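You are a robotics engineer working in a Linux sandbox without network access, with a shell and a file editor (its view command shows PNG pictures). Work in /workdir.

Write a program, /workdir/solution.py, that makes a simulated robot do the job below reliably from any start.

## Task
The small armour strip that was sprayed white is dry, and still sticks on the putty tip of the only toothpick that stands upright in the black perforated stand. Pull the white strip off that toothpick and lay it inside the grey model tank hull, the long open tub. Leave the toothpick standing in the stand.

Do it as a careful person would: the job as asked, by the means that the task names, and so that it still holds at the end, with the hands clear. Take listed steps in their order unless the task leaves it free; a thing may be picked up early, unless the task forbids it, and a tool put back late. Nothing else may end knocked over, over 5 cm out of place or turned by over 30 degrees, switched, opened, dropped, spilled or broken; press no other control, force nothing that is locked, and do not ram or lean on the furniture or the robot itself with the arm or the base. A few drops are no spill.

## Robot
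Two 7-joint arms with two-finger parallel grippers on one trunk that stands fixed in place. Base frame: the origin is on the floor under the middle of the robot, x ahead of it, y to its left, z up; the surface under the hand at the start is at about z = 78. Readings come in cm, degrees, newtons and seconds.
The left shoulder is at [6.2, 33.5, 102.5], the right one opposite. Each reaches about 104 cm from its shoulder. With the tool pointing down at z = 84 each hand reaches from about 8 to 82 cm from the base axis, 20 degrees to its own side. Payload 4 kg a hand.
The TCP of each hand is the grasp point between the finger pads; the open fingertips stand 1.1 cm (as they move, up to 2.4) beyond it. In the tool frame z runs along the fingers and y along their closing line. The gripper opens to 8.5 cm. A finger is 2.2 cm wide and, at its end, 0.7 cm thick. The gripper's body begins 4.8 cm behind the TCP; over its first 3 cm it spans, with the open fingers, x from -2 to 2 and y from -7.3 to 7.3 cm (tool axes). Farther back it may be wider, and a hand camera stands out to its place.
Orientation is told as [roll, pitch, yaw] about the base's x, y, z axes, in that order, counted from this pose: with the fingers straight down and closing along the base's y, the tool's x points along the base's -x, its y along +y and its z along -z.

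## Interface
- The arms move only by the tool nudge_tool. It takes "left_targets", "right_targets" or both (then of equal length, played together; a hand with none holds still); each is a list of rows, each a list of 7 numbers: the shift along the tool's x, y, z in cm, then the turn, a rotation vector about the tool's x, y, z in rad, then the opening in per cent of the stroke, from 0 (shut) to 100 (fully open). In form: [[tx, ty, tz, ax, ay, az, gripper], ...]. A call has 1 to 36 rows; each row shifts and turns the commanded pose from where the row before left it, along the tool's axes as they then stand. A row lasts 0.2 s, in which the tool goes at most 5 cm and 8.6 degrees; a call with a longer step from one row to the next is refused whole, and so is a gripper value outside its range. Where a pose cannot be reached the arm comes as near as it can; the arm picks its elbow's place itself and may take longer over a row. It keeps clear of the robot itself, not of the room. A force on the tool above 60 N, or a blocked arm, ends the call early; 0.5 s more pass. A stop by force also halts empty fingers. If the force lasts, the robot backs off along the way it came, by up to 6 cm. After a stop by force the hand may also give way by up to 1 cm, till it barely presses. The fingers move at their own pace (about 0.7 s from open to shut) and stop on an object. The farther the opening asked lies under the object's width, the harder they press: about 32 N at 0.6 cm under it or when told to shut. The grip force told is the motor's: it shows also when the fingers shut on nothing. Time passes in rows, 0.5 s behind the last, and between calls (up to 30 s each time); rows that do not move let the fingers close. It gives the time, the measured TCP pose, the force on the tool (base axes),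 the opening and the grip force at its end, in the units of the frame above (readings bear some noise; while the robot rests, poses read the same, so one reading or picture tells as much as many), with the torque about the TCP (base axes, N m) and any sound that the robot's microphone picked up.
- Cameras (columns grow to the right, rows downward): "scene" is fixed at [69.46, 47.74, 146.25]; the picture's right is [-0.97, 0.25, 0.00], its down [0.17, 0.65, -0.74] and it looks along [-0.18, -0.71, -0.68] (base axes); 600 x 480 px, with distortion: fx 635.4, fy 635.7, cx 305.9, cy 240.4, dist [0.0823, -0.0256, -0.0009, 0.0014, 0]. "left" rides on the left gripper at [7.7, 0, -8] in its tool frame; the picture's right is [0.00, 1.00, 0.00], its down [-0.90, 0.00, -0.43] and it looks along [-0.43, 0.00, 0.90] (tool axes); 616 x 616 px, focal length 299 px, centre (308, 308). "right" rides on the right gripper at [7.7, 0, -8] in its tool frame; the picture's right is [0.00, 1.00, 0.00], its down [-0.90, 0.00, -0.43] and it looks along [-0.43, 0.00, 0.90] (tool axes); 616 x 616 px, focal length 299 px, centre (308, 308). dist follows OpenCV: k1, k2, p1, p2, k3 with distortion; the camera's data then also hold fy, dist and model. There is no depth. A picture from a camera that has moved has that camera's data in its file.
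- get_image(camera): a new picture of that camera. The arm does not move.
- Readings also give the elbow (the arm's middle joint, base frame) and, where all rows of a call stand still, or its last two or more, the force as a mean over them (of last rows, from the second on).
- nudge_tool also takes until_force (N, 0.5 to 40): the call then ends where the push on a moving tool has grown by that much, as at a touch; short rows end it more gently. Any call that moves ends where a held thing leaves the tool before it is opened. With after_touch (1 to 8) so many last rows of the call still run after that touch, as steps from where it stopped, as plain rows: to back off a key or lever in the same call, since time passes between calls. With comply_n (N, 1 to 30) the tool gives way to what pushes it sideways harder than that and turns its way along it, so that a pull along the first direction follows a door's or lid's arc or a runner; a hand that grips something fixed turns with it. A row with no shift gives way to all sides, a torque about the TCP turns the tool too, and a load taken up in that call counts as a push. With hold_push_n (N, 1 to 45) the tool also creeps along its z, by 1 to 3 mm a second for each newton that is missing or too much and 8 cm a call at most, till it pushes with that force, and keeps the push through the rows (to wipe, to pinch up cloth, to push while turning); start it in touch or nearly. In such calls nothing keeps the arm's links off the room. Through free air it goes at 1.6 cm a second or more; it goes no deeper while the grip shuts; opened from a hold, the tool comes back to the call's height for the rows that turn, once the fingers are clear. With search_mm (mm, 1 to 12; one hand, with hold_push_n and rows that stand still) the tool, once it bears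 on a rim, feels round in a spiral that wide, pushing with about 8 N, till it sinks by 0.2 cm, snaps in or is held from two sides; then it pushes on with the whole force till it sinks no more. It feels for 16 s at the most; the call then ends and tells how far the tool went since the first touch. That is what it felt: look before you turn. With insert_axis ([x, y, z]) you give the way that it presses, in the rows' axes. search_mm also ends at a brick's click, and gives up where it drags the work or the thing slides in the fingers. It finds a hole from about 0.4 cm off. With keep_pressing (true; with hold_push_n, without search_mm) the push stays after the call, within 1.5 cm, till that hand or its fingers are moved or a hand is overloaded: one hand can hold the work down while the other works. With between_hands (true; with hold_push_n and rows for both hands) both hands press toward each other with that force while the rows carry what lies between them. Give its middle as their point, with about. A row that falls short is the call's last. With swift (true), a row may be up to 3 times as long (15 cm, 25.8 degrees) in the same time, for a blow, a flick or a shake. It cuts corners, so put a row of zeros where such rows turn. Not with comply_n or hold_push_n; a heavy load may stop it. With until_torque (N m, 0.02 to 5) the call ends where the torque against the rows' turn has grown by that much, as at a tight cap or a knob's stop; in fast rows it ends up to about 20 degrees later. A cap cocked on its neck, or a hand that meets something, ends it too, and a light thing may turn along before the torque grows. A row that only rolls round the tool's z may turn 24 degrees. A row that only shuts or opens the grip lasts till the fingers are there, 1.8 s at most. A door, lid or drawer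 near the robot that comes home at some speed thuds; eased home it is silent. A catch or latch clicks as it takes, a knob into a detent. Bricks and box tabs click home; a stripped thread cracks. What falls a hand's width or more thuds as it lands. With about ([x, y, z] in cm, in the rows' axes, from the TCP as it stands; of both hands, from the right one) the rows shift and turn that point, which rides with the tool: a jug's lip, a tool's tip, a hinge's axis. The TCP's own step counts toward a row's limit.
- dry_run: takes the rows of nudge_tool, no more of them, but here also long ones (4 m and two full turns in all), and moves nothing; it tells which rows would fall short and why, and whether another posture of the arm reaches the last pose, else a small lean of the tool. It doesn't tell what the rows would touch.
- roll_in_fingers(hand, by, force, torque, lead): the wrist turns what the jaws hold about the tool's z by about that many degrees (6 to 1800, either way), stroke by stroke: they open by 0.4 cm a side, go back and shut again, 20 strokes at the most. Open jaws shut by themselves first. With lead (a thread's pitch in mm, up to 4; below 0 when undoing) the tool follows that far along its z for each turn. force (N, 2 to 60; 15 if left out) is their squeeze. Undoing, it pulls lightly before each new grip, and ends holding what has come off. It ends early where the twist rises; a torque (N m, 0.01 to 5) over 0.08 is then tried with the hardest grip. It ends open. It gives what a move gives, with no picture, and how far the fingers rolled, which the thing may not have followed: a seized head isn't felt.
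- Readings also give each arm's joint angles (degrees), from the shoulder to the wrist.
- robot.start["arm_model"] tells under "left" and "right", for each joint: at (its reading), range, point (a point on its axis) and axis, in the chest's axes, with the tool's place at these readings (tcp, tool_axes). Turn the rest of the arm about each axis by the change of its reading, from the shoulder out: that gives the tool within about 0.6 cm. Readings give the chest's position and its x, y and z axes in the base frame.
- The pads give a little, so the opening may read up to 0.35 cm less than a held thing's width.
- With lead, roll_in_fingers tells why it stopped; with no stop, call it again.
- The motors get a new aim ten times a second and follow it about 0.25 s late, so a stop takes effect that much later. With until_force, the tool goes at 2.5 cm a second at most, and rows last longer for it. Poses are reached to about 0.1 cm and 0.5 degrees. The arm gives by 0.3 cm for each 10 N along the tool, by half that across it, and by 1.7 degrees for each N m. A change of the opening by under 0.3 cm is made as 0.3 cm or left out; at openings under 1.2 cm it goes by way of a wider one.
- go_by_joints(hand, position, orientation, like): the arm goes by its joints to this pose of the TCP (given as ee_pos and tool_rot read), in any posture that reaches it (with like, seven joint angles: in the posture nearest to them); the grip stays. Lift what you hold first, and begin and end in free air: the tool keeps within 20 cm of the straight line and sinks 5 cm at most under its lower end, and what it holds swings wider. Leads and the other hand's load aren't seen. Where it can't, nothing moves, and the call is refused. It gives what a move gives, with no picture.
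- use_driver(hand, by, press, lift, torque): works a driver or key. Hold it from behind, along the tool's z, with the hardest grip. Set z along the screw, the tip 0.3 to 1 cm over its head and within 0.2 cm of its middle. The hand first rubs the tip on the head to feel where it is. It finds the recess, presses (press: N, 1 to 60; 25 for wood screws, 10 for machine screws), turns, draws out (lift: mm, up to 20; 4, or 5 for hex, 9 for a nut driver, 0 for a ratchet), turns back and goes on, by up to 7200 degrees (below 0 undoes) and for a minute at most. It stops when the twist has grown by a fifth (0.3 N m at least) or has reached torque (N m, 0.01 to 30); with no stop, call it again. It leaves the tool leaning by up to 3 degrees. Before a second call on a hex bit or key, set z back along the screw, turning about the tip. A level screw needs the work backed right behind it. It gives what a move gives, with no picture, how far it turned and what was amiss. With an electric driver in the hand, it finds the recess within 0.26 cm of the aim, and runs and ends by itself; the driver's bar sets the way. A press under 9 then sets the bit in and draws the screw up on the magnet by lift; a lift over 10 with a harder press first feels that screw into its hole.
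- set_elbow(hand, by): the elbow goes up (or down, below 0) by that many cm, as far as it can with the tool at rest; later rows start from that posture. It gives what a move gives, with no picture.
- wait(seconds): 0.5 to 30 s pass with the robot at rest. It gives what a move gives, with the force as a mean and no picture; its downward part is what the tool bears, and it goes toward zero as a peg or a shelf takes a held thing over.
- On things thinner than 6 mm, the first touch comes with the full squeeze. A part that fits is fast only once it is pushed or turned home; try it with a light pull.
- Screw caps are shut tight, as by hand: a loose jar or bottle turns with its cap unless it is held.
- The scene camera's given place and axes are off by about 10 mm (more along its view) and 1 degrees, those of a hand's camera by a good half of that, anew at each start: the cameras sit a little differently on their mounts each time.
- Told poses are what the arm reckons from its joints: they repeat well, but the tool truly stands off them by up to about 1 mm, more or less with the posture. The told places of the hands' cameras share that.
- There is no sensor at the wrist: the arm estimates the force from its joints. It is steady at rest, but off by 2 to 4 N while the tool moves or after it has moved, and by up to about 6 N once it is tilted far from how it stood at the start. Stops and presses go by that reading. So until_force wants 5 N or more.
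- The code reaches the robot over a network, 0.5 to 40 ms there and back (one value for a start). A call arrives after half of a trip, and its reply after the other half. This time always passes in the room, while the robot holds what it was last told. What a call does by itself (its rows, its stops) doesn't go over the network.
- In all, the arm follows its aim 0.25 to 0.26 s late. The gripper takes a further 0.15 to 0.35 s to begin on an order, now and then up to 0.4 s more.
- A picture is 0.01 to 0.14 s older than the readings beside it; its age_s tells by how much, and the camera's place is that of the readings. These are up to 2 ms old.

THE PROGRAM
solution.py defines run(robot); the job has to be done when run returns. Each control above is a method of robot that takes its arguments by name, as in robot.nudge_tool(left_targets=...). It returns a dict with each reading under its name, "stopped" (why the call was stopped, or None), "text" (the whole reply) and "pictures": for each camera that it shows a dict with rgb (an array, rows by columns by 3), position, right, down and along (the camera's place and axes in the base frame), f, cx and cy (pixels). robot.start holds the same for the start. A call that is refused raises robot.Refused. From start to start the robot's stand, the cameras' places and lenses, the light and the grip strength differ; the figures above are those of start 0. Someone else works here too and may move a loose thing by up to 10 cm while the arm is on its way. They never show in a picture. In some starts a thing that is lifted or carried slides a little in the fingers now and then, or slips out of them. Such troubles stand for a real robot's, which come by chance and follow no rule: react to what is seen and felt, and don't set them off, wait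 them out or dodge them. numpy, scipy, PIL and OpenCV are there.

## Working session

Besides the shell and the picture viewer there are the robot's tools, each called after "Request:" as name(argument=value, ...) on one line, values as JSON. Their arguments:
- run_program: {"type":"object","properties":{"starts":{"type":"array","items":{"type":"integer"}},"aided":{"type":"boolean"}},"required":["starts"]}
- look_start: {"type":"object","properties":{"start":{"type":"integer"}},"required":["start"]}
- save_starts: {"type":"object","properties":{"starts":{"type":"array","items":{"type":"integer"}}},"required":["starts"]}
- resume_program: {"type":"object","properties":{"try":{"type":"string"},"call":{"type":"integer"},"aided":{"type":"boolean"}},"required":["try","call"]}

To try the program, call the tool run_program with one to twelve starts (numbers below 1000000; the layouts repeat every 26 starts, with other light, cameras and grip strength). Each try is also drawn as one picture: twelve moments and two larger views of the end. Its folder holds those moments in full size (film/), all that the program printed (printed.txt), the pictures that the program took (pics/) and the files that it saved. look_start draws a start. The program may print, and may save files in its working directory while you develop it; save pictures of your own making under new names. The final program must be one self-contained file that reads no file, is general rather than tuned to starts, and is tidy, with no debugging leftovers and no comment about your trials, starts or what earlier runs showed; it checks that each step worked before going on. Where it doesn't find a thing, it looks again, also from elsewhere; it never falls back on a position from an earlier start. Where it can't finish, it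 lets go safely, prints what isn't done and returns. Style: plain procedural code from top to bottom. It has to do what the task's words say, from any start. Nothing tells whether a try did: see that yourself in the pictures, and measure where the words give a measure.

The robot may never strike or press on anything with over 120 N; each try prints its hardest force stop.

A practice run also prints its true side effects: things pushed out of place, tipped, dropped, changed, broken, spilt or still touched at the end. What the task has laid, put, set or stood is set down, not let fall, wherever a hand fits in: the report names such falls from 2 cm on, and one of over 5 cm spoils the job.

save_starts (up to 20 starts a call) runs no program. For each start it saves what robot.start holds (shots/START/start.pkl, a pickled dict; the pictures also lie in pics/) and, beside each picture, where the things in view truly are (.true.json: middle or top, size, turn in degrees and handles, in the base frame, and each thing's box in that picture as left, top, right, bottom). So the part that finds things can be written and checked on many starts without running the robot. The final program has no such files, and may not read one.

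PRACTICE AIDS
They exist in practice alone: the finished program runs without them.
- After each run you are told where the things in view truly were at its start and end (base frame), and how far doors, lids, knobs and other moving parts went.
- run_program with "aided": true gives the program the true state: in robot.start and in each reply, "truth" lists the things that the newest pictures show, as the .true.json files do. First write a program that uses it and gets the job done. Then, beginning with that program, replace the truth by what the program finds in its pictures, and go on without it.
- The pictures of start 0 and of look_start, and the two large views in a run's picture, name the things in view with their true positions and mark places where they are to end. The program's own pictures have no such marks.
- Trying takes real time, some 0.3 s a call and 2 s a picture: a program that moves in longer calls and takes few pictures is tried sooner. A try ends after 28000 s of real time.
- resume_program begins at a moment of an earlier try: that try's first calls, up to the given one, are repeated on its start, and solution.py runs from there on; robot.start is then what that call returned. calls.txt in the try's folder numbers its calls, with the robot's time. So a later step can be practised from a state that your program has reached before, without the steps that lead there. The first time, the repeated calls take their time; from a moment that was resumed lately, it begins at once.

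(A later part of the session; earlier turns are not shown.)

```bash
cd /workdir && cat p2_see.py
```

```text
# ---------------------------------------------------------------- cameras

def project(view, points):
    local = (np.asarray(points, float) - view["eye"]) @ view["axes"]
    return local[..., :2] / np.maximum(local[..., 2:], 1e-3) * view["f"] + view["centre"]


def ray(view, pixels):
    directions = np.insert((pixels - view["centre"]) / view["f"], 2, 1.0, axis=-1) @ view["axes"].T
    return directions / np.linalg.norm(directions, axis=-1, keepdims=True)


def at_height(view, pixels, z):
    directions = ray(view, pixels)
    return view["eye"] + directions * (z - view["eye"][2]) / directions[..., 2:]


def pixels_per_cm(view, point):
    return view["f"] / ((point - view["eye"]) @ view["axes"][:, 2])


def sample(image, pixels):
    return map_coordinates(image, [pixels[..., 1], pixels[..., 0]], order=1, mode="nearest")


def plane(around, radius, step, z):
    """A level, square grid of points."""
    offsets = np.arange(-radius, radius, step)
    return np.stack(np.broadcast_arrays(around[0] + offsets, around[1] + offsets[:, None], z), -1)


def laid_flat(view, image, points):
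    """What an image of this view holds at each point of a grid; zero outside it."""
    return cv2.remap(image, project(view, points).astype(np.float32), None, cv2.INTER_LINEAR)


def nearest(views, point, count):
    return sorted(views, key=lambda view: np.linalg.norm(view["tool"][0] - point))[:count]


def mounted(view, mount):
    """The view with its camera placed by a mount, which is a place and axes in the tool frame."""
    position, axes = view["tool"]
    return dict(view, eye=position + axes @ mount[0], axes=axes @ mount[1])


def fit_mount(views):
    """Find the camera's true mount from the open finger pads; None if they don't fit.

    The pictures are averaged, which keeps the pads sharp and fades what lies behind them.
    """
    first = views[0]
    position, axes = first["tool"]
    told_eye, told_axes = axes.T @ (first["eye"] - position), axes.T @ first["axes"]

    def camera(change):
        return dict(first, eye=told_eye + change[:3], axes=told_axes @ Rotation.from_rotvec(change[3:]).as_matrix())

    points, normals = [], []
    for side, (start, end, brighter, count) in itertools.product((-1, 1), PAD_EDGES):
        edge = (np.linspace(start, end, count) + [0, first["gap"] / 2, 0]) * [1, side, 1]
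        beside = edge[0] + np.multiply(brighter, [0.1, 0.1 * side, 0.1])
        a, b, c = project(camera(np.zeros(6)), [edge[0], edge[-1], beside])
        normal = unit([b[1] - a[1], a[0] - b[0]])
        points.extend(edge)
        normals.extend([normal * np.sign(normal @ (c - a))] * count)
    points, normals = np.array(points), np.array(normals)

    log_grey = np.mean([np.log(view["rgb"] + 12.0).mean(2) for view in views], 0)
    soft = cv2.GaussianBlur(log_grey, (0, 0), 1.2)
    across, along = np.arange(-1.3, 1.31, 0.1), np.arange(-2.0, 2.01, 0.1)
    shifts = np.stack(np.meshgrid(across, across, along), -1).reshape(-1, 1, 3)
    pixels = project(camera(np.zeros(6)), points - shifts)
    contrast = sample(soft, pixels + 2 * normals) - sample(soft, pixels - 2 * normals)
    change = np.append(shifts[np.clip(contrast, -0.3, 0.6).mean(1).argmax(), 0], np.zeros(3))

    sharp = cv2.GaussianBlur(np.exp(log_grey), (0, 0), 0.7)
    for width in (3.0, 2.0):
        offsets = np.arange(-width, width + 0.01, 0.1)[:, None, None]
        pixels = project(camera(change), points) + offsets * normals
        steepest = (sample(sharp, pixels + 0.8 * normals) - sample(sharp, pixels - 0.8 * normals)).argmax(0)
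        found = pixels[steepest, np.arange(len(points))]

        def misses(trial):
            return ((project(camera(trial), points) - found) * normals).sum(1)

        change = least_squares(lambda trial: np.r_[misses(trial) / 0.3, trial[:3] / 0.5, trial[3:] / 0.006],
                               change, loss="soft_l1").x
    if np.percentile(abs(misses(change)), 80) > 0.8:
        return None
    return camera(change)["eye"], camera(change)["axes"]


def clear_of_hand(view):
    """A mask of the pixels that the hand's own fingers and body don't cover."""
    position, axes = view["tool"]
    half, tip = view["gap"] / 2, fingertip(view["gap"])
    mask = np.ones(view["rgb"].shape[:2], np.uint8)
    boxes = [(2.2, -7.3, 7.3, -7.5, -5.5)]
    for side in (-1, 1):
        boxes.append((1.2, side * (half - 0.1), side * (half + 1.3), tip - 4.5, tip + 0.1))
        boxes.append((1.7, side * (half - 0.1), side * (half + 2.8), -7.5, tip - 3.9))
        boxes.append((1.5, side * (half + 1.0), side * (half + 4.5), -7.5, tip - 6.5))
    for x, y0, y1, z0, z1 in boxes:
        corners = np.array(list(itertools.product((-x, x), (y0, y1), (z0, z1))))
        cv2.fillConvexPoly(mask, cv2.convexHull(project(view, position + corners @ axes.T).astype(np.int32)), 0)
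    return mask


# ---------------------------------------------------------------- finding things

def white_blobs(view):
    """The outlines of all small, oblong, white patches that stand out from their surroundings."""
    if "blobs" in view:
        return view["blobs"]
    rgb = cv2.GaussianBlur(view["rgb"].astype(np.float32), (0, 0), 0.6)
    white, brightest = rgb.min(2), rgb.max(2)
    blobs = []
    for level in range(50, 250, 10):
        for contour in cv2.findContours((white > level).astype(np.uint8), cv2.RETR_LIST, cv2.CHAIN_APPROX_NONE)[0]:
            if not 20 < len(contour) < 300 or cv2.contourArea(contour, True) > 0:
                continue
            middle, sides, _ = cv2.minAreaRect(contour)
            short, long = np.sort(sides) + 1
            if not 1.4 < long / short < 8 or cv2.contourArea(contour) < 0.68 * sides[0] * sides[1]:
                continue
            outline = contour[:, 0].astype(float)
            outward = (outline - middle) / np.maximum(np.linalg.norm(outline - middle, axis=1, keepdims=True), 1e-6)
            inner = (outline + 2 * np.array(middle)) / 3
            inside, around = np.median(sample(white, inner)), np.median(sample(white, outline + 6 * outward))
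            if inside < around + 20 or inside < 0.7 * np.median(sample(brightest, inner)):
                continue
            off_middle = abs((level - around) / (inside - around) - 0.45)
            if off_middle < 0.3:
                blobs.append(dict(outline=outline, middle=np.array(middle), length=long, off_middle=off_middle))
    kept = []
    for blob in sorted(blobs, key=lambda blob: blob["off_middle"]):
        if all(np.linalg.norm(blob["middle"] - other["middle"]) > 0.25 * blob["length"] for other in kept):
            kept.append(blob)
    view["blobs"] = kept
    return kept


def blob_near(view, point, tolerance):
    """The white blob of the strip's size that is seen nearest to a point, or None."""
    scale = pixels_per_cm(view, point)
    pixel = project(view, point)
    near = [blob for blob in white_blobs(view) if np.linalg.norm(blob["middle"] - pixel) < tolerance * scale
            and 0.55 < blob["length"] / scale / STRIP_LENGTH < 1.5]
    return min(near, key=lambda blob: np.linalg.norm(blob["middle"] - pixel), default=None)


def meeting_point(sightings):
    """The point nearest to the sight lines of some (view, blob) pairs, and its greatest distance from them."""
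    across = [np.eye(3) - np.outer(*[ray(view, blob["middle"])] * 2) for view, blob in sightings]
    eyes = [view["eye"] for view, _ in sightings]
    point = np.linalg.lstsq(sum(across), sum(a @ eye for a, eye in zip(across, eyes)), rcond=None)[0]
    return point, max(np.linalg.norm(a @ (point - eye)) for a, eye in zip(across, eyes))


def fit_strip(sightings):
    """Fit a short bar to the outlines in two or more (view, blob) pairs."""
    angles = np.linspace(0, 2 * np.pi, 24, endpoint=False)
    circle = np.column_stack([np.cos(angles), np.sin(angles)])
    extents = [(blob["outline"] @ circle.T).max(0) + 0.4 for _, blob in sightings]

    def misses(bar):
        section = bar[6] * circle @ frame(bar[3:6], UP)[:, :2].T
        corners = bar[:3] + np.vstack([section + bar[3:6], section - bar[3:6]])
        return np.concatenate([((project(view, corners) @ circle.T).max(0) - extent)
                               * np.linalg.norm(bar[:3] - view["eye"]) / view["f"]
                               for (view, _), extent in zip(sightings, extents)])

    centre = meeting_point(sightings)[0]
    view, blob = sightings[0]
    lengthwise = np.linalg.svd(blob["outline"] - blob["middle"], full_matrices=False)[2][0]
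    half = unit(at_height(view, blob["middle"] + lengthwise, centre[2]) - at_height(view, blob["middle"], centre[2]))
    bar = least_squares(misses, np.r_[centre, half * STRIP_LENGTH / 2, 0.4]).x
    return dict(centre=bar[:3], axis=unit(bar[3:6]), length=2 * np.linalg.norm(bar[3:6]), width=2 * abs(bar[6]),
                misfit=np.sqrt(np.mean(misses(bar) ** 2)))


def is_strip(bar):
    return (abs(bar["length"] - STRIP_LENGTH) < 0.5 and 0.4 < bar["width"] < 1.2 and abs(bar["axis"][2]) < 0.6
            and bar["misfit"] < 0.15)


def white_bars(views):
    """White things of the strip's shape, held up as on a toothpick, that two views agree on; the best fit first."""
    bars = []
    for first, second in itertools.combinations(views, 2):
        if np.linalg.norm(first["eye"] - second["eye"]) < 6:
            continue
        for one, other in itertools.product(white_blobs(first), white_blobs(second)):
            sightings = [(first, one), (second, other)]
            point, miss = meeting_point(sightings)
            if miss > 0.25 or not PLATE + 3 < point[2] < TABLE + 12:
                continue
            if all(1.5 < blob["length"] / pixels_per_cm(view, point) < 5 for view, blob in sightings):
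                bars.append(fit_strip(sightings))
    return sorted(filter(is_strip, bars), key=lambda bar: bar["misfit"])


def is_over_stand(views, point):
    """Whether some view shows a dark, colourless plate with a regular grid of holes near under the point."""
    plate = plane(point, 3.2, 0.1, PLATE)
    frequency = np.hypot(*np.meshgrid(*[np.fft.fftfreq(len(plate), 0.1)] * 2))
    for view in views:
        rgb = laid_flat(view, view["rgb"], plate).astype(np.float32)
        dark = (rgb.max(2) < 190) & (np.ptp(rgb, axis=2) < 0.3 * rgb.max(2) + 8)
        dark &= laid_flat(view, clear_of_hand(view), plate) > 0
        if dark.mean() < 0.5:
            continue
        grey = np.log(rgb.mean(2) + 10)
        texture = np.clip(grey - cv2.medianBlur(grey, 5), -0.3, 0.3) * dark
        spectrum = abs(np.fft.fft2(texture * np.outer(*[np.hanning(len(plate))] * 2)))
        if spectrum[(frequency > 1.2) & (frequency < 2.5)].max() > 28:
            return True
    return False


def raised_strip(views):
    """The strip on its toothpick over the stand, found in three views in a row, measured in the nearest; or None."""
    for three in zip(views, views[1:], views[2:]):
        for bar in white_bars(three):
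            if is_over_stand(three, bar["centre"]):
                closer = white_bars(nearest(views, bar["centre"], 3))
                return next((other for other in closer if np.linalg.norm(other["centre"] - bar["centre"]) < 1.5), bar)
    return None


def toothpick_plane(view, top, foot, slack):
    """The normal of the plane through the camera and a thin brown line near top-foot; None if there is none."""
    rgb = cv2.GaussianBlur(view["rgb"].astype(np.float32), (0, 0), 1.2)
    brown = np.clip((rgb[..., 0] - rgb[..., 2]) / (rgb[..., 0] + rgb[..., 2] + 20), 0, None)
    a, b = project(view, [top, foot])
    across = unit([b[1] - a[1], a[0] - b[0]])
    scale = pixels_per_cm(view, top)
    shifts = np.arange(-slack * scale, slack * scale, 0.5)
    shift_a, shift_b = (grid.reshape(-1, 1, 1) for grid in np.meshgrid(shifts, shifts))
    share = np.linspace(0, 1, 25)[:, None]
    pixels = (a + shift_a * across) * (1 - share) + (b + shift_b * across) * share
    beside = (0.15 * scale + 2.5) * across
    ridge = sample(brown, pixels) - np.maximum(sample(brown, pixels + beside), sample(brown, pixels - beside))
    score = np.clip(ridge, 0, None).mean(1)
    if score.max() < 0.04:
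        return None
    line = pixels[score.argmax()]
    return unit(np.cross(ray(view, line[0]), ray(view, line[-1])))


def fit_toothpick(views, strip):
    """The toothpick under the strip, from two views: its top, its foot on the plate and its upward direction."""
    centre = strip["centre"]
    up = unit(UP - strip["axis"] * strip["axis"][2])
    foot = centre - up * (centre[2] - PLATE) / up[2]
    normals = [toothpick_plane(view, centre - up, foot, 1.8) for view in views]
    if any(normal is None for normal in normals):
        return None
    direction = unit(np.cross(*normals))
    direction *= np.sign(direction[2])
    distances = [normal @ view["eye"] for normal, view in zip(normals, views)]
    top = np.linalg.solve([*normals, direction], [*distances, direction @ centre])
    if direction[2] < np.cos(np.radians(30)) or np.linalg.norm(top - centre) > STRIP_LENGTH / 2:
        return None
    return dict(top=top, foot=top - direction * (top[2] - PLATE) / direction[2], up=direction)


def newly_white(view, bare):
    """How surely (0 to 1) each pixel is white and, exposure aside, was darker in an earlier view from there."""
    rows, columns = np.indices(view["rgb"].shape[:2])
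    table = at_height(view, np.stack([columns, rows], -1), TABLE)
    now = cv2.GaussianBlur(view["rgb"], (0, 0), 0.6)
    before = laid_flat(bare, cv2.GaussianBlur(bare["rgb"], (0, 0), 0.6).min(2), table)
    gain = 100 * np.log((now.min(2) + 20.0) / (before + 20.0))
    usual_gain = cv2.medianBlur(np.clip(gain + 128, 0, 255).astype(np.uint8), 41) - 128.0
    brighter = 100 * np.log((now.min(2) + 20.0) / (cv2.dilate(before, None) + 20.0)) - usual_gain
    white = np.clip((now.min(2) - 115.0) / 50, 0, 1) * (now.min(2) > 0.65 * now.max(2))
    return (np.clip((brighter - 4) / 8, 0, 1) * white * (before > 0) * clear_of_hand(view)).astype(np.float32)


def small_patch(masked_views, around, radius, step, heights, ruled_out=()):
    """The points of the small, lone patch that the most masks agree on at some height; None if under three do."""
    best, best_score = None, 0.0
    for z in heights:
        points = plane(around, radius, step, z)
        votes = sum(laid_flat(view, mask, points) for view, mask in masked_views)
        for spot in ruled_out:
            votes *= np.linalg.norm(points - spot, axis=2) > 2.0
        weight = votes ** 2 * (votes > 2.2)
        inner, outer = (cv2.boxFilter(weight, -1, (int(size / step) | 1,) * 2, normalize=False) for size in (3.4, 6.0))
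        _, score, _, (column, row) = cv2.minMaxLoc(inner - 2 * (outer - inner))
        if score > best_score + 1:
            middle = points[row, column]
            votes *= abs(points - middle).max(2) < 1.8
            best, best_score = points[votes > max(2.2, 0.5 * votes.max())], score
    return best


def lying_strip(views, bare_views, around, hull):
< truncated lines 302-398 >
...urs on a grid, NaN where it doesn't show it, and their median."""
    flats = []
    for view in views:
        flat = laid_flat(view, np.log(view["rgb"] + np.float32(50)), table)
        flat[laid_flat(view, cv2.erode(clear_of_hand(view), None, borderValue=0), table) == 0] = np.nan
        flats.append(flat)
    with warnings.catch_warnings():
        warnings.simplefilter("ignore")
        return flats, np.nanmedian(flats, 0)


def low_things(bare_views, around):
    """Points on the outlines of what lies near a place and looks like neither the blue sheet nor the ground there."""
    table = plane(around, 16, 0.2, TABLE + 0.3)
    common = top_views(bare_views, table)[1]
    sheet = common[..., 2] - common[..., 0] > np.interp(common[..., 2], np.log([200, 280]), [0.35, 0.14])
    here = np.linalg.norm(table[..., :2] - around[:2], axis=2) < 0.6
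    unlike = abs(common - np.median(common[here], 0)).max(2) > (0.0 if sheet[here].all() else 0.25)
    things = (unlike & ~sheet).astype(np.uint8)
    outlines = table[things > cv2.erode(things, None)]
    return np.vstack([outlines, outlines[::2] + 0.7 * UP])


def tall_things(views):
    """Points of whatever stands higher than the tubs, from a grid of views.

    Laid flat on the table, the views agree wherever they show the table. A point in the air is
    taken as filled if nearly every view departs from the common picture where it looks through that point.
    """
    air = np.array([plane(TABLE_MIDDLE, 40, 0.6, z) for z in np.arange(TABLE + 4, CROSSING_HEIGHT - 2, 0.6)])
    table = plane(TABLE_MIDDLE, 62, 0.25, TABLE + 0.5)
    smoothed = [dict(view, rgb=cv2.morphologyEx(view["rgb"], cv2.MORPH_CLOSE, np.ones((6, 6)))) for view in views]
    flats, common = top_views(smoothed, table)
    low, high = cv2.erode(common, None), cv2.dilate(common, None)

    votes, count = 0, 0
    for view, flat in zip(views, flats):
        blue_mat = flat[..., 2] - flat[..., 0] > 0.35
        departs = cv2.dilate(((np.maximum(flat - high, low - flat).max(2) > 0.15) & ~blue_mat).astype(np.uint8), None)
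        eye = view["eye"]
        behind = eye[:2] + (air[..., :2] - eye[:2]) * (eye[2] - TABLE - 0.5) / (eye[2] - air[..., 2:])
        cells = np.moveaxis((behind - table[0, 0, :2]) / 0.25, -1, 0)[::-1]
        votes = votes + map_coordinates(departs, cells, order=0)
        count = count + map_coordinates(np.isfinite(flat[..., 0]).astype(np.uint8), cells, order=0)
    lumps = label((count >= 4) & (votes >= 0.75 * count), np.ones((3, 3, 3)))[0]
    weights = np.where(air[..., 2] < TABLE + 9, 5, 1)  # small lumps are chance, all the more where they float high
    return air[(lumps > 0) & (np.bincount(lumps.ravel(), weights.ravel())[lumps] >= 60)]


# ---------------------------------------------------------------- planning the right hand's poses near the table
# Obstacles are rows of x, y, z and the room to be left round that point.

def with_margin(points, margin):
    return np.column_stack([points, np.full(len(points), margin)])


def hand_parts(opening):
    """The hand as boxes in the tool frame: their middles in x, half sizes in x and y, roundings and front ends."""
    tip = fingertip(opening)
    return np.transpose([(0, 1.1, opening / 2 + 0.7, 0, tip),        # pads
                         (0, 1.7, opening / 2 + 3.0, 0, tip - 4.0),  # links
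                         (0, 2.0, opening / 4 + 4.7, 0, -4.0),       # knuckles
                         (0, 2.0, 6.6, 0, -5.5),                     # body
                         (0, 0, 0, 4.7, -7.8),                       # wrist
                         (7, 4.0, 3.5, 0, -5.5)])                    # camera


def room_left(obstacles, position, axes, opening):
    """The room that the hand leaves to each obstacle on its way, along its z, to a pose."""
    middle, half_x, half_y, rounding, front = hand_parts(opening)
    x, y, z = ((obstacles[:, :3] - position) @ axes).T[..., None]
    beside = np.hypot(np.maximum(abs(x - middle) - half_x, 0), np.maximum(abs(y) - half_y, 0)) - rounding
    return np.maximum(beside, z - front).min(1) - obstacles[:, 3]


def clearance(obstacles, position, axes, opening):
    """The least room left to any obstacle, or between the gripper's body and the table."""
    middle, half_x, half_y, rounding, front = hand_parts(opening)[:, 2:]
    rise_x, rise_y, rise_z = axes[2]
    sag = (half_x + rounding) * abs(rise_x) + (half_y + rounding) * abs(rise_y)
    lowest = position[2] + middle * rise_x + front * rise_z - sag
    return room_left(obstacles, position, axes, opening).min(initial=lowest.min() - TABLE - 2)


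def upright_axes(closing):
    """The axes of the upright hand that close along this direction, as far as the wrist's range allows."""
    sides = np.cross(closing, UP), np.cross(UP, closing)
    return [frame(-UP, side) for side in sides if -100 < np.degrees(np.arctan2(side[1], side[0])) < 160]


def is_new(spot, tried):
    return all(np.linalg.norm(spot - other) > 0.3 for other in tried)


def floor_grip(strip, obstacles, tried):
    """The best pose, not tried before, that has the pads down at the floor beside a lying strip's ends; or None.

    The hand may lean, and the pads may be off the strip's middle, as long as the edges of both come low enough there.
    The upright hand may be a little askew.
    """
    floor = strip["centre"] - LYING_HEIGHT / 2 * UP
    opening = STRIP_LENGTH + 1.1 + max(STRIP_LENGTH - strip["length"], 0.0)
    leaning, askew = list(itertools.product([0], (0, 2, -2), range(-20, 37, 4))), [(12, 0, 0), (-12, 0, 0)]
    angles = sorted(leaning + askew, key=np.linalg.norm)
    rotations = Rotation.from_euler("ZXY", angles, degrees=True).as_matrix()
    costs = np.abs(angles) @ (0.04, 0.15, 0.005)
    best = dict(score=-np.inf)
    for (rotation, cost), upright in itertools.product(zip(rotations, costs), upright_axes(strip["axis"])):
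        axes = upright @ rotation
        if not in_reach("right", floor + 3 * UP - fingertip(opening) * axes[:, 2], axes):
            continue
        slope = (STRIP_LENGTH + 0.7) * abs(axes[2, 1])
        for shift in (0.0, 0.3, -0.3, 0.55, -0.55, 0.75, -0.75, 0.9, -0.9):
            edge_height = shift * axes[2, 0] + 1.1 * abs(axes[2, 0])
            off_middle = abs(shift) + STRIP_LENGTH / 2 * abs(axes[:, 0] @ strip["axis"])
            drawback = cost + shift ** 2 + 4 * edge_height
            if edge_height + slope < 0.22 and off_middle < 0.95 and 1 - drawback > best["score"]:
                position = floor + (edge_height + slope / 2) * UP - axes @ (shift, 0, fingertip(opening))
                room = clearance(obstacles, position, axes, opening)
                score = min(room, 1) - drawback
                if room > 0 and score > best["score"] and is_new(position, tried):
                    best = dict(position=position, axes=axes, opening=opening, score=score)
    return best if "axes" in best else None


def ease_of_grip(floor, axis, obstacles):
    """A measure of the room and the reach that the hand would have for a strip lying like this; about 1 at best."""
    opening, eases = STRIP_LENGTH + 1.1, []
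    for upright, lean in itertools.product(upright_axes(axis), (0, 8, -8)):
        axes = turn(axis, lean) @ upright
        position = floor - fingertip(opening) * axes[:, 2]
        room = min(clearance(obstacles, position, axes, opening), 0.8)
        eases.append(room - (room < 0) - 0.2 * overreach("right", position + 5 * UP, axes) - 0.02 * abs(lean))
    return max(eases) + 0.05 * np.linalg.norm(obstacles[:, :2] - floor[:2], axis=1).min(initial=5.0)


def simulate_pushes(strip, fronts, forward):
    """The strip's places and headings while the shut pads slide against it without friction, for many pushes at once.

    Points and directions on the floor are complex numbers; fronts has the middles of the pads' front edges by step.
    """
    corners = np.array([[1 + 1j], [1 - 1j], [-1 - 1j], [-1 + 1j]])
    spread = (STRIP_LENGTH ** 2 + STRIP_WIDTH ** 2) / 12
    place, heading, states = complex(*strip["centre"][:2]), complex(*strip["axis"][:2]), []
    for front in fronts:
        boxes = [(front - 0.7 * forward, forward, 0.7, 1.1), (place, heading, STRIP_LENGTH / 2, STRIP_WIDTH / 2)]
        for sign in (1, -1):
            (middle, direction, half_x, half_y), (other_middle, other_direction, other_x, other_y) = boxes[::sign]
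            points = other_middle + other_direction * (corners.real * other_x + 1j * corners.imag * other_y)
            local = (points - middle) / direction
            depth_x, depth_y = half_x - abs(local.real), half_y - abs(local.imag)
            normal = sign * direction * np.where(depth_x < depth_y, np.sign(local.real), 1j * np.sign(local.imag))
            lever = (np.conj(points - place) * normal).imag
            shove = np.maximum(np.minimum(depth_x, depth_y), 0) / (1 + lever ** 2 / spread)
            place, heading = place + (shove * normal).sum(0), heading * np.exp(1j * (shove * lever).sum(0) / spread)
        states.append((place, heading))
    return np.moveaxis(states, 1, 0)


def pushing_poses(start, end, obstacles):
    """Axes and two places for the TCP with which the shut pads sweep the floor from start to end; or None."""
    forward = unit(end - start)
    leans = sorted(itertools.product(range(-10, 36, 5), (0, 4, -4, 8, -8)), key=lambda lean: np.abs(lean) @ (1, 3))
    for (ahead, sideways), upright in itertools.product(leans, upright_axes(forward)):
        axes = turn(np.cross(UP, forward), ahead) @ turn(forward, sideways) @ upright
        corners = np.array(list(itertools.product((-1.0, 1.0), (-0.7, 0.7), [fingertip(0)]))) @ axes.T
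        offset = corners[np.argsort(corners @ forward)[2:]].mean(0)
        places = np.linspace(start, end, int(np.linalg.norm(end - start)) + 2) - at_level(offset, corners[:, 2].min())
        if all(in_reach("right", place + 3 * UP, axes) and clearance(obstacles, place, axes, 0.0) > 0
               for place in places):
            return dict(start=places[0], end=places[-1], axes=axes, spot=start)
    return None


def floor_push(strip, obstacles, tried):
    """The straight push that best brings a lying strip towards an easy grip, from a spot not tried before; or None."""
    floor = strip["centre"] - LYING_HEIGHT / 2 * UP
    angles, offsets = (grid.ravel() for grid in np.meshgrid(np.radians(range(0, 360, 15)), np.arange(-2.0, 2.1, 0.5)))
    forward = complex(*strip["axis"][:2]) * np.exp(1j * angles)
    fronts = complex(*floor[:2]) + forward * (np.arange(-2.5, 13, 0.05)[:, None] + 1j * offsets)
    places, headings = simulate_pushes(strip, fronts, forward)
    spines = places[..., None] + headings[..., None] * np.linspace(-1, 1, 5)
    low = cKDTree(obstacles[obstacles[:, 2] < floor[2] + 1.5, :2])
    rooms = np.minimum(low.query(np.stack([spines.real, spines.imag], -1))[0].min(2), 0.9)

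    def point(number, z):
        return np.array([number.real, number.imag, z])

    options, present_ease = [], ease_of_grip(floor, strip["axis"], obstacles)
    for k, contact in enumerate((places != places[0]).argmax(0)):
        start = point(fronts[contact - 10, k], floor[2])
        if not contact or not is_new(start, tried):
            continue
        for distance in (1.0, 2.0, 3.5, 5.5, 8.0, 11.0):
            step = contact + int(distance / 0.05)
            if rooms[:step, k].min() < rooms[0, k] - 0.1:
                break
            ease = ease_of_grip(point(places[step, k], floor[2]), point(headings[step, k], 0.0), obstacles)
            gain = ease - present_ease - 0.02 * distance - 0.05 * abs(offsets[k])
            options.append((gain, start, point(fronts[step, k], floor[2])))
            if places[step, k] == places[-1, k]:
                break
    options.sort(key=lambda option: -option[0])
    pushes = (pushing_poses(start, end, obstacles) for gain, start, end in options if gain > -0.3)
    return next(filter(None, pushes), None)


def laying_pose(hull):
    """The most upright pose that holds the strip lengthwise at the hull's floor, a little short of its middle."""
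    along = hull["axis"] * np.sign(hull["axis"] @ (hull["centre"] - SHOULDER["right"]))
    across = unit(np.cross(along, UP))
    across *= np.sign(across[0] + across[1])
    leans = sorted(itertools.product(range(-34, 35, 2), repeat=2), key=lambda lean: lean[0] ** 2 + 3 * lean[1] ** 2)
    for sideways, lengthwise in leans:
        axes = turn(np.cross(across, UP), sideways) @ turn(across, lengthwise) @ frame(-UP, across)
        position = hull["centre"] - 1.5 * along + 1.6 * UP - 1.4 * axes[:, 2]
        if in_reach("right", at_level(position, CARRY_HEIGHT + 1), axes):
            return position, axes
    raise Unfinished("the hull is out of the right hand's reach")


def route_cost(poses, obstacles):
    """The length of straight moves through the poses, more where the hand nears something, infinite if it touches."""
    cost = 0.0
    for (start, start_axes), (end, end_axes) in zip(poses, poses[1:]):
        rotation = Rotation.from_matrix(start_axes.T @ end_axes).as_rotvec()
        length = np.linalg.norm(end - start)
        count = int(length / 2 + 6 * np.linalg.norm(rotation)) + 1
        for share in np.arange(1, count + 1) / count:
            axes = start_axes @ Rotation.from_rotvec(share * rotation).as_matrix()
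            room = clearance(obstacles, start + share * (end - start), axes, STRIP_LENGTH)
            if room < 0:
                return np.inf
            cost += length / count + 2 * max(1.8 - room, 0) ** 2
    return cost


def carrying_route(start, goal, obstacles):
    """Poses that lead from one pose to another, by one bend, as low over the table as the obstacles allow."""
    def length(bend):
        return np.linalg.norm(bend - start[0][:2]) + np.linalg.norm(bend - goal[0][:2])

    def route(bend, bend_axes, height):
        places = [at_level(start[0], max(start[0][2], height)), at_level(bend, height), at_level(goal[0], height)]
        orientations = start[1], bend_axes, goal[1]
        poses = [(place, leaned("right", place, axes)) for place, axes in zip(places, orientations)] + [goal]
        return [pose for pose, before in zip(poses, [start] + poses) if np.linalg.norm(pose[0] - before[0]) > 0.3]

    obstacles = obstacles[room_left(obstacles, *start, STRIP_LENGTH) > 0.3]  # nothing can be where the hand is
    bends = sorted(plane((start[0] + goal[0]) / 2, 18, 3, TABLE)[..., :2].reshape(-1, 2), key=length)
    for height in (CARRY_HEIGHT, CARRY_HEIGHT + 4, CARRY_HEIGHT + 10):
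        best, least = None, np.inf
        for bend, bend_axes in itertools.product(bends, (start[1], goal[1])):
            if length(bend) < least:
                poses = route(bend, bend_axes, height)
                cost = route_cost([start] + poses, obstacles)
                if cost < least:
                    best, least = poses, cost
        if best:
            return best
    return route(bends[0], goal[1], CROSSING_HEIGHT)
```

```bash
cd /workdir && cat p3_do.py
```

```text
# ---------------------------------------------------------------- moving and looking
# A rig is a dict of the robot, its latest readings and what has been learned in this run.

def pose(rig, hand):
    return np.array(rig["now"][hand + "_ee_pos"], float), tool_axes(*rig["now"][hand + "_tool_rot"])


def gap(rig, hand):
    return rig["now"][hand + "_finger_gap"]


def holds_strip(rig):
    squeezing = 0 < rig["opening"]["right"] <= SQUEEZED and rig["now"]["right_grasp_force"] > 1.0
    return squeezing and gap(rig, "right") < STRIP_LENGTH + 0.4


def send(rig, hand, steps, **options):
    """Play rows of shift and turn at the hand's present opening; the reason for a stop, or None."""
    rows = [[*map(float, step), 100 * rig["opening"][hand] / STROKE] for step in steps]
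    for first in range(0, len(rows), 36):
        rig["now"] = rig["robot"].nudge_tool(**{hand + "_targets": rows[first:first + 36]}, **options)
        if rig["now"]["stopped"]:
            break
    return rig["now"]["stopped"]


def move(rig, hand, target, axes=None, step=3.0, touch=None):
    """Go straight to a pose, or with touch only till that force is felt; whether something was touched."""
    position, present = pose(rig, hand)
    rotation = Rotation.from_matrix(present.T @ (present if axes is None else axes)).as_rotvec()
    shift = present.T @ (target - position)
    count = int(max(np.linalg.norm(shift) / step, np.degrees(np.linalg.norm(rotation)) / 7)) + 1
    shift, rotation = shift / count, rotation / count
    steps = [[*Rotation.from_rotvec(-k * rotation).apply(shift), *rotation] for k in range(count)]
    stopped = send(rig, hand, steps + [np.zeros(6)], **({"until_force": touch} if touch else {}))
    if stopped and "left the tool" in stopped:
        if hand == "right":
            raise Slipped("it left the fingers")
        return move(rig, hand, target, axes, step, touch)
    if stopped and not touch:
        raise Unfinished(f"the {hand} arm was stopped ({stopped})")
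    if not stopped and np.linalg.norm(pose(rig, hand)[0] - target) > 1.0:
        raise OutOfReach(f"the {hand} hand can't reach {np.round(target, 1)}")
    return bool(stopped)


def move_leaning(rig, hand, target, axes, **options):
    return move(rig, hand, target, leaned(hand, target, axes), **options)


def set_opening(rig, hand, width):
    rig["opening"][hand] = width
    send(rig, hand, [np.zeros(6)] * 4)


def squeeze_strip(rig):
    """Close the right hand on the strip's ends, firmly but not with all its force; whether it holds the strip."""
    set_opening(rig, "right", SQUEEZED)
    if rig["now"]["right_grasp_force"] < 12:
        set_opening(rig, "right", SQUEEZED - 0.35)
    return holds_strip(rig)


def back_out(rig, hand, distance):
    position, axes = pose(rig, hand)
    move(rig, hand, position - distance * axes[:, 2], step=1.0)


def rise(rig, hand, height):
    position, axes = pose(rig, hand)
    if position[2] < height - 0.5:
        move_leaning(rig, hand, np.append(position[:2], height), axes)


def go_to_lookout(rig, hand, x, y):
    move_leaning(rig, hand, np.array([x, y, LOOKOUT_HEIGHT]), tool_axes(yaw=LOOKOUT_YAW[hand]))


def as_view(rig, hand, picture):
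    return dict(rgb=picture["rgb"], f=picture["f"], centre=np.array([picture["cx"], picture["cy"]]) - 0.5,
                eye=np.array(picture["position"], float),
                axes=np.column_stack([picture["right"], picture["down"], picture["along"]]),
                tool=pose(rig, hand), gap=gap(rig, hand))


def look(rig, hand):
    view = as_view(rig, hand, rig["robot"].get_image(camera=hand)["pictures"][hand])
    return mounted(view, rig["mount"][hand]) if hand in rig["mount"] else view


# ---------------------------------------------------------------- surveying the table

def look_from(rig, hand, spot):
    go_to_lookout(rig, hand, *spot)
    return look(rig, hand)


def scan(rig, hand, offset=(0, 0)):
    return [look_from(rig, hand, np.add(spot, offset)) for spot in LOOKOUTS[hand]]


def calibrate(rig, hand, views):
    """Find the hand camera's true mount from views with open fingers; the views, placed by it."""
    mount = fit_mount(views) or fit_mount(scan(rig, hand, (-4, -4)))
    if not mount:
        raise Unfinished(f"the {hand} camera doesn't show its finger pads clearly")
    rig["mount"][hand] = mount
    return [mounted(view, mount) for view in views]


def search_hull(rig, views=()):
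    """Find the hull with the left camera, from one lookout after another, and rest the left hand."""
    hull = find_tub(HULL, views, TABLE_MIDDLE, 42) if views else None
    for spot in LOOKOUTS["left"]:
        if hull:
            break
        hull = find_tub(HULL, [look_from(rig, "left", spot)], TABLE_MIDDLE, 42)
    go_to_lookout(rig, "left", *LEFT_REST)
    if not hull:
        raise Unfinished("the tank hull wasn't found")
    return hull


def search_strip(rig, views):
    """The strip on its toothpick and the fallen strip, of which one is None; looks again, also from elsewhere.

    The views that showed the strip are kept, and so are the last that showed the table without it.
    """
    aside = (-5, -5)
    for offset in (None, aside, (0, 0)):
        rig["views"] = views if offset is None else scan(rig, "right", offset)
        raised = raised_strip(rig["views"])
        if raised:
            rig["bare views"] = views
            return raised, None
        if rig["toothpick"] and offset != aside:
            expected = rig["hull"]["centre"]
            rig["hull"] = find_tub(HULL, nearest(rig["views"], expected, 9), expected, 13) or rig["hull"]
            fallen = lying_strip(rig["views"], rig["bare views"], rig["last place"], rig["hull"])
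            if fallen:
                return None, fallen
    raise Unfinished("the white strip wasn't found")


def map_obstacles(rig, fallen=None):
    """The toothpick, the walls of the hull and the stand, and the tall things outside those two.

    Near a fallen strip, there are also the low things and the places where the fingers were blocked.
    """
    views, top, foot = rig["views"], rig["toothpick"]["top"], rig["toothpick"]["foot"]
    things = with_margin(tall_things(views), 0.7)
    if fallen:
        things = np.vstack([things, with_margin(low_things(rig["bare views"], fallen["centre"]), 0.15)])
    known = [with_margin(np.linspace(foot, top, 12), 0.5), with_margin(np.reshape(rig["blocked"], (-1, 3)), 0.1)]
    for tub in filter(None, [rig["hull"], find_tub(STAND, nearest(views, foot, 9), foot, 9)]):
        known.append(with_margin(wall_points(tub), 0.15))
        things = things[~is_inside(tub, things[:, :3], -1.0)]
    return np.vstack([things, *known])


# ---------------------------------------------------------------- taking the strip off the toothpick

def leftward(strip, up):
    """The direction square to the strip and to up that points to the left arm's side."""
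    side = unit(np.cross(up, strip["axis"]))
    return side * np.sign(side[1])


def grasp_pose(strip, toothpick):
    """The right hand's pose that takes the strip by its ends, slanted so that the left hand has room under it."""
    up = unit(toothpick["up"] - strip["axis"] * (strip["axis"] @ toothpick["up"]))
    slant = np.radians(35)
    axes = frame(leftward(strip, up) * np.sin(slant) - up * np.cos(slant), up)
    return strip["centre"] - GRIP_DEPTH * axes[:, 2], axes


def grip_on_toothpick(rig, strip):
    """Measure the strip and its toothpick from close by and grip the strip; both, or None if it didn't work."""
    views = []
    for swing in (35, -35):
        side = turn(UP, swing) @ leftward(strip, UP)
        position = strip["centre"] + 5 * UP + 4 * side
        if not views:
            move_leaning(rig, "right", np.append(position[:2], CROSSING_HEIGHT), frame(-UP, side))
        if move_leaning(rig, "right", position, frame(-UP, side), touch=2 * TOUCH):
            return None
        views.append(look(rig, "right"))
    sightings = [(view, blob_near(view, strip["centre"], 1.5)) for view in views]
    if any(blob is None for _, blob in sightings):
        return None
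    strip = dict(fit_strip(sightings), axis=strip["axis"])
    toothpick = fit_toothpick(views, strip) if is_strip(strip) else None
    if not toothpick:
        return None

    position, axes = grasp_pose(strip, toothpick)
    move(rig, "right", position - 4 * axes[:, 2] + 2 * UP, axes)
    rig["opening"]["right"] = STRIP_LENGTH + 1.6
    move(rig, "right", position - 3 * axes[:, 2], axes)
    view = look(rig, "right")
    blob = blob_near(view, strip["centre"], 0.5)
    strip = fit_strip(sightings + [(view, blob)]) if blob else None
    if not strip or not is_strip(strip):
        return None

    move(rig, "right", *grasp_pose(strip, toothpick), step=1.0)
    return (strip, toothpick) if squeeze_strip(rig) else None


def pinch_pose(strip, toothpick):
    """The left hand's pose that pinches the toothpick between the stand and the strip."""
    up, slant = toothpick["up"], np.radians(28)
    for swing in range(46):
        axes = frame(-turn(up, swing) @ leftward(strip, up) * np.cos(slant) - up * np.sin(slant), up)
        position = toothpick["top"] - 2.7 * up - PINCH_DEPTH * axes[:, 2]
        if in_reach("left", position, axes):
            return position, axes
    raise Unfinished("the toothpick is out of the left hand's reach")


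def sight_toothpick(rig, toothpick, slack):
    """The left camera's place and the normal of the plane in which it sees the toothpick, or None for that."""
    view = look(rig, "left")
    top, foot, up = toothpick["top"], toothpick["foot"], toothpick["up"]
    return view["eye"], toothpick_plane(view, top - 1.2 * up, foot + 0.2 * up, slack)


def pinch_toothpick(rig, toothpick, position, axes):
    """Line the left fingers up with the toothpick by sight and pinch it."""
    for distance in (4.0, 5.5, 7.0):
        move(rig, "left", position - distance * axes[:, 2], axes, step=1.0)
        eye, normal = sight_toothpick(rig, toothpick, 0.9)
        if normal is None:
            continue
        sideways = normal @ (eye - position - PINCH_DEPTH * axes[:, 2]) / (normal @ axes[:, 1])
        aim = position + sideways * axes[:, 1]
        move(rig, "left", aim - 3 * axes[:, 2], axes, step=1.0)
        if not move(rig, "left", aim, axes, step=0.5, touch=2 * TOUCH):
            set_opening(rig, "left", 0.0)
            if 0.08 < gap(rig, "left") < 0.5:
                return
            set_opening(rig, "left", PINCH_OPEN)
    raise Unfinished("the left hand couldn't get hold of the toothpick")


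def pull_off(rig, strip, toothpick):
    """Hold the toothpick down with the left hand, pull the strip off with the right, and take the left hand away."""
    position, axes = pinch_pose(strip, toothpick)
    route = [(np.array([52.0, 8.0, LOOKOUT_HEIGHT]), tool_axes(yaw=80)),
             (np.array([position[0] - 12, position[1] + 22, LOOKOUT_HEIGHT - 2]), axes),
             (position - 14 * axes[:, 2] + 10 * UP, axes),
             (position - 7 * axes[:, 2], axes)]
    rig["opening"]["left"] = PINCH_OPEN
    for waypoint in route:
        move(rig, "left", *waypoint)
    pinch_toothpick(rig, toothpick, position, axes)

    rig["toothpick"], rig["last place"], rig["state"] = toothpick, strip["centre"], "isn't laid in the hull"
    gripped = pose(rig, "right")[0]
    with contextlib.suppress(Slipped):
        move(rig, "right", gripped + 0.7 * toothpick["up"], step=0.15)
        move(rig, "right", gripped + 3.0 * toothpick["up"], step=1.0)

    set_opening(rig, "left", PINCH_OPEN)
    for distance in (5.0, 2.0):
        back_out(rig, "left", distance)
        rig["toothpick stands"] = sight_toothpick(rig, toothpick, 1.5)[1] is not None
        if rig["toothpick stands"]:
            break
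    for waypoint in reversed(route):
        move(rig, "left", *waypoint)
    rig["opening"]["left"] = STROKE


def take_off_toothpick(rig, strip):
    """Whether the strip was gripped and pulled."""
    rig["state"] = "is still on its toothpick"
    gripped = grip_on_toothpick(rig, strip)
    if gripped:
        pull_off(rig, *gripped)
        rig["hull"] = search_hull(rig)
        rig["obstacles"] = map_obstacles(rig)
    return bool(gripped)


# ---------------------------------------------------------------- picking up a fallen strip

def on_tool_line(position, axes, z):
    return position + axes[:, 2] * (z - position[2]) / axes[2, 2]


def note_blocked(rig, position, axes):
    """Remember the fingertips' places at this pose, so that they aren't tried again."""
    opening = rig["opening"]["right"]
    rig["blocked"] += [position + axes @ (0, side * (opening / 2 + 0.35), fingertip(opening) - 0.4) for side in (-1, 1)]


def feel_down(rig, position, axes):
    """Come down along the tool's z till the fingertips touch; whether they touched at the pose's height."""
    with contextlib.suppress(OutOfReach):
        entry = on_tool_line(position, axes, CROSSING_HEIGHT)
        move_leaning(rig, "right", entry, tool_axes(yaw=MIDDLE_YAW))
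        move_leaning(rig, "right", entry, axes)
        way = [on_tool_line(position, axes, position[2] + height) for height in (13.0, 7.0, 3.0)]
        touched = any(move_leaning(rig, "right", place, axes, touch=2 * TOUCH) for place in way)
        touched = touched or move(rig, "right", position + 1.6 * axes[:, 2], axes, step=0.3, touch=TOUCH)
        if touched and pose(rig, "right")[0][2] < position[2] + 0.3:
            return True
    note_blocked(rig, position, axes)
    return False


def come_up(rig, height):
    """Back out along the tool's z to this height."""
    position, axes = pose(rig, "right")
    for z in (CARRY_HEIGHT, CARRY_HEIGHT + 4, CARRY_HEIGHT + 10, CROSSING_HEIGHT):
        if position[2] < z <= height:
            move_leaning(rig, "right", on_tool_line(position, axes, z), axes)


def grip_on_floor(rig, grip):
    """Whether the lying strip was gripped."""
    rig["opening"]["right"] = grip["opening"]
    if feel_down(rig, grip["position"], grip["axes"]):
        if squeeze_strip(rig):
            come_up(rig, CARRY_HEIGHT)
            return True
        set_opening(rig, "right", grip["opening"])
        rig["tried"].append(grip["position"])
    come_up(rig, CROSSING_HEIGHT)
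    return False


def push_on_floor(rig, push):
    rig["opening"]["right"] = 0.0
    if feel_down(rig, push["start"], push["axes"]):
        start, shift = pose(rig, "right")[0], push["end"] - push["start"]
        if push["start"][2] > TABLE + fingertip(0) + 0.9:  # in a tub, which would be dragged along
            start += 0.08 * UP
        if move(rig, "right", start + shift, step=0.5, touch=2 * TOUCH):
            note_blocked(rig, *pose(rig, "right"))
        move(rig, "right", pose(rig, "right")[0] - 0.4 * unit(shift) + 0.2 * UP)
    come_up(rig, CROSSING_HEIGHT)


def fetch_fallen(rig, strip):
    """Pick a fallen strip up or, failing a way to, push it to where there is one; whether it was picked up."""
    rig["last place"], rig["state"] = strip["centre"], "isn't laid in the hull"
    rig["obstacles"] = map_obstacles(rig, strip)
    obstacles = rig["obstacles"][np.linalg.norm(rig["obstacles"][:, :2] - strip["centre"][:2], axis=1) < 25]
    grip = floor_grip(strip, obstacles, rig["tried"])
    if grip:
        return grip_on_floor(rig, grip)
    push = floor_push(strip, obstacles, rig["tried"])
    if not push:
        raise Unfinished(f"it fell to {np.round(strip['centre'])}, where the hand can't get at it")
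    rig["tried"].append(push["spot"])
    push_on_floor(rig, push)
    return False


# ---------------------------------------------------------------- carrying and laying

def carry(rig):
    """Bring the strip to just over its place in the hull."""
    if not holds_strip(rig):
        raise Slipped("it left the fingers")
    position, axes = laying_pose(rig["hull"])
    for waypoint in carrying_route(pose(rig, "right"), (at_level(position, CARRY_HEIGHT), axes), rig["obstacles"]):
        move(rig, "right", *waypoint)


def lay_in_hull(rig):
    """Carry the strip to the hull, check the hull's place from there, set the strip down on its floor and let go."""
    for _ in range(5):
        carry(rig)
        expected = rig["hull"]["centre"]
        hull = find_tub(HULL, [look(rig, "right")], expected, 13)
        if not hull:
            rise(rig, "right", CARRY_HEIGHT + 10)
            hull = find_tub(HULL, [look(rig, "right")], expected, 16)
        if not hull:
            raise Unfinished("the hull is no longer seen")
        rig["hull"] = hull
        if np.linalg.norm(hull["centre"] - expected) > 1.5:
            continue
        position, axes = laying_pose(hull)
        move(rig, "right", position + 3.5 * UP, axes)
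        touched = move(rig, "right", position - 1.0 * UP, axes, step=0.4, touch=TOUCH)
        reached = pose(rig, "right")[0]
        if not holds_strip(rig):
            raise Slipped("it left the fingers")
        if touched and reached[2] < position[2] + 1.0:
            move(rig, "right", reached + 0.15 * UP)
            set_opening(rig, "right", STRIP_LENGTH + 1.0)
            rig["last place"], rig["set down"] = reached, True
            rig["state"] = "was let go in the hull, but isn't seen there"
            return
    raise Unfinished("the strip couldn't be lowered to the hull's floor")


def lies_in_hull(rig):
    """Back the opened hand out, looking for the strip on the hull's floor: in the hand's shade, then from higher.

    Where glare turns the whole floor white, it has to do that the hull is seen around the place of letting go.
    """
    hull = rig["hull"]
    position, axes = pose(rig, "right")
    spot = position + GRIP_DEPTH * axes[:, 2]
    seen = glare = False
    for distance in (2.5, 3.0, 3.0):
        back_out(rig, "right", distance)
        view = look(rig, "right")
        blob = blob_near(view, spot, 2.5)
        if blob:
            spot, seen = at_height(view, blob["middle"], TABLE + 0.7), True
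        floor = project(view, spot + np.outer([-3.0, -2.5, 2.5, 3.0], hull["axis"]))
        glare = glare or sample(view["rgb"].min(2).astype(np.float32), floor).max() > 225
        hull_now = find_tub(HULL, [view], hull["centre"], 13) if distance > 2.5 else None
        if seen and hull_now:
            break
    return (seen or glare) and is_inside(hull_now or hull, spot)


def fell_into_hull(rig):
    """Look into the hull from ever nearer, till two pictures agree that the strip lies there; whether they did."""
    position, axes = laying_pose(rig["hull"])
    move_leaning(rig, "right", at_level(position, CROSSING_HEIGHT), axes)
    earlier = []
    for height in CARRY_HEIGHT + np.array([12.0, 9.0, 6.0, 3.0]):
        if move_leaning(rig, "right", at_level(position, height), axes, touch=2 * TOUCH):
            break
        spots = spots_in_hull(look(rig, "right"), rig["hull"])
        if any(np.linalg.norm(spot - other) < 0.4 for spot, other in itertools.product(spots, earlier)):
            return True
        earlier += spots
    return False


def clear_right_hand(rig):
    """Take the empty right hand up from wherever it is, and open it."""
    set_opening(rig, "right", max(rig["opening"]["right"], STRIP_LENGTH + 1.0))
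    if pose(rig, "right")[0][2] < TABLE + 8:
        back_out(rig, "right", 4.0)
    rise(rig, "right", CROSSING_HEIGHT)
    rig["opening"]["right"] = STROKE
    move_leaning(rig, "right", pose(rig, "right")[0], tool_axes(yaw=MIDDLE_YAW))


def let_go(rig):
    """Free both hands; a strip that is being carried is first set down."""
    failures = (Unfinished, rig["robot"].Refused)
    with contextlib.suppress(*failures):
        if pose(rig, "left")[0][2] < TABLE + 12:
            set_opening(rig, "left", PINCH_OPEN)
            back_out(rig, "left", 6.0)
    with contextlib.suppress(*failures):
        if rig["toothpick"] and holds_strip(rig):
            beside = pose(rig, "right")[0] + [0.0, 4.0, 0.0]
            move(rig, "right", beside, touch=TOUCH)
            move(rig, "right", np.append(beside[:2], TABLE + 1), step=0.5, touch=TOUCH)
    with contextlib.suppress(*failures):
        clear_right_hand(rig)


# ---------------------------------------------------------------- the job

def move_strip_to_hull(rig):
    """Do the job, fetching the strip again whenever it slips, till it is seen in the hull."""
    rig["hull"] = search_hull(rig, calibrate(rig, "left", scan(rig, "left")))
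    views = calibrate(rig, "right", scan(rig, "right"))
    for _ in range(ATTEMPTS):
        raised, fallen = search_strip(rig, views)
        if fallen and is_inside(rig["hull"], fallen["centre"]):
            return
        try:
            held = take_off_toothpick(rig, raised) if raised else fetch_fallen(rig, fallen)
            if held:
                lay_in_hull(rig)
                if lies_in_hull(rig):
                    return
        except Slipped:
            rig["last place"], rig["set down"] = pose(rig, "right")[0], False
            rig["state"] = "slipped and isn't seen in the hull"
            clear_right_hand(rig)
            if fell_into_hull(rig):
                return
        clear_right_hand(rig)
        views = scan(rig, "right")
    raise Unfinished(f"{ATTEMPTS} attempts weren't enough")


def run(robot):
    rig = {"robot": robot, "now": robot.start, "opening": {"left": STROKE, "right": STROKE}, "mount": {},
           "blocked": [], "tried": [], "toothpick": None, "toothpick stands": True,
           "state": "is still on its toothpick", "set down": False}
    try:
        move_strip_to_hull(rig)
        rig["state"] = "lies in the hull, but the hand isn't clear of it"
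        rise(rig, "right", CARRY_HEIGHT + 8)
        print("The strip lies in the hull." if rig["set down"] else "The strip slipped and fell into the hull.")
    except (Unfinished, robot.Refused) as reason:
        let_go(rig)
        print(f"Not done: the strip {rig['state']}; {reason}.")
    if not rig["toothpick stands"]:
        print("Not done: the toothpick wasn't seen standing after the pull.")
```

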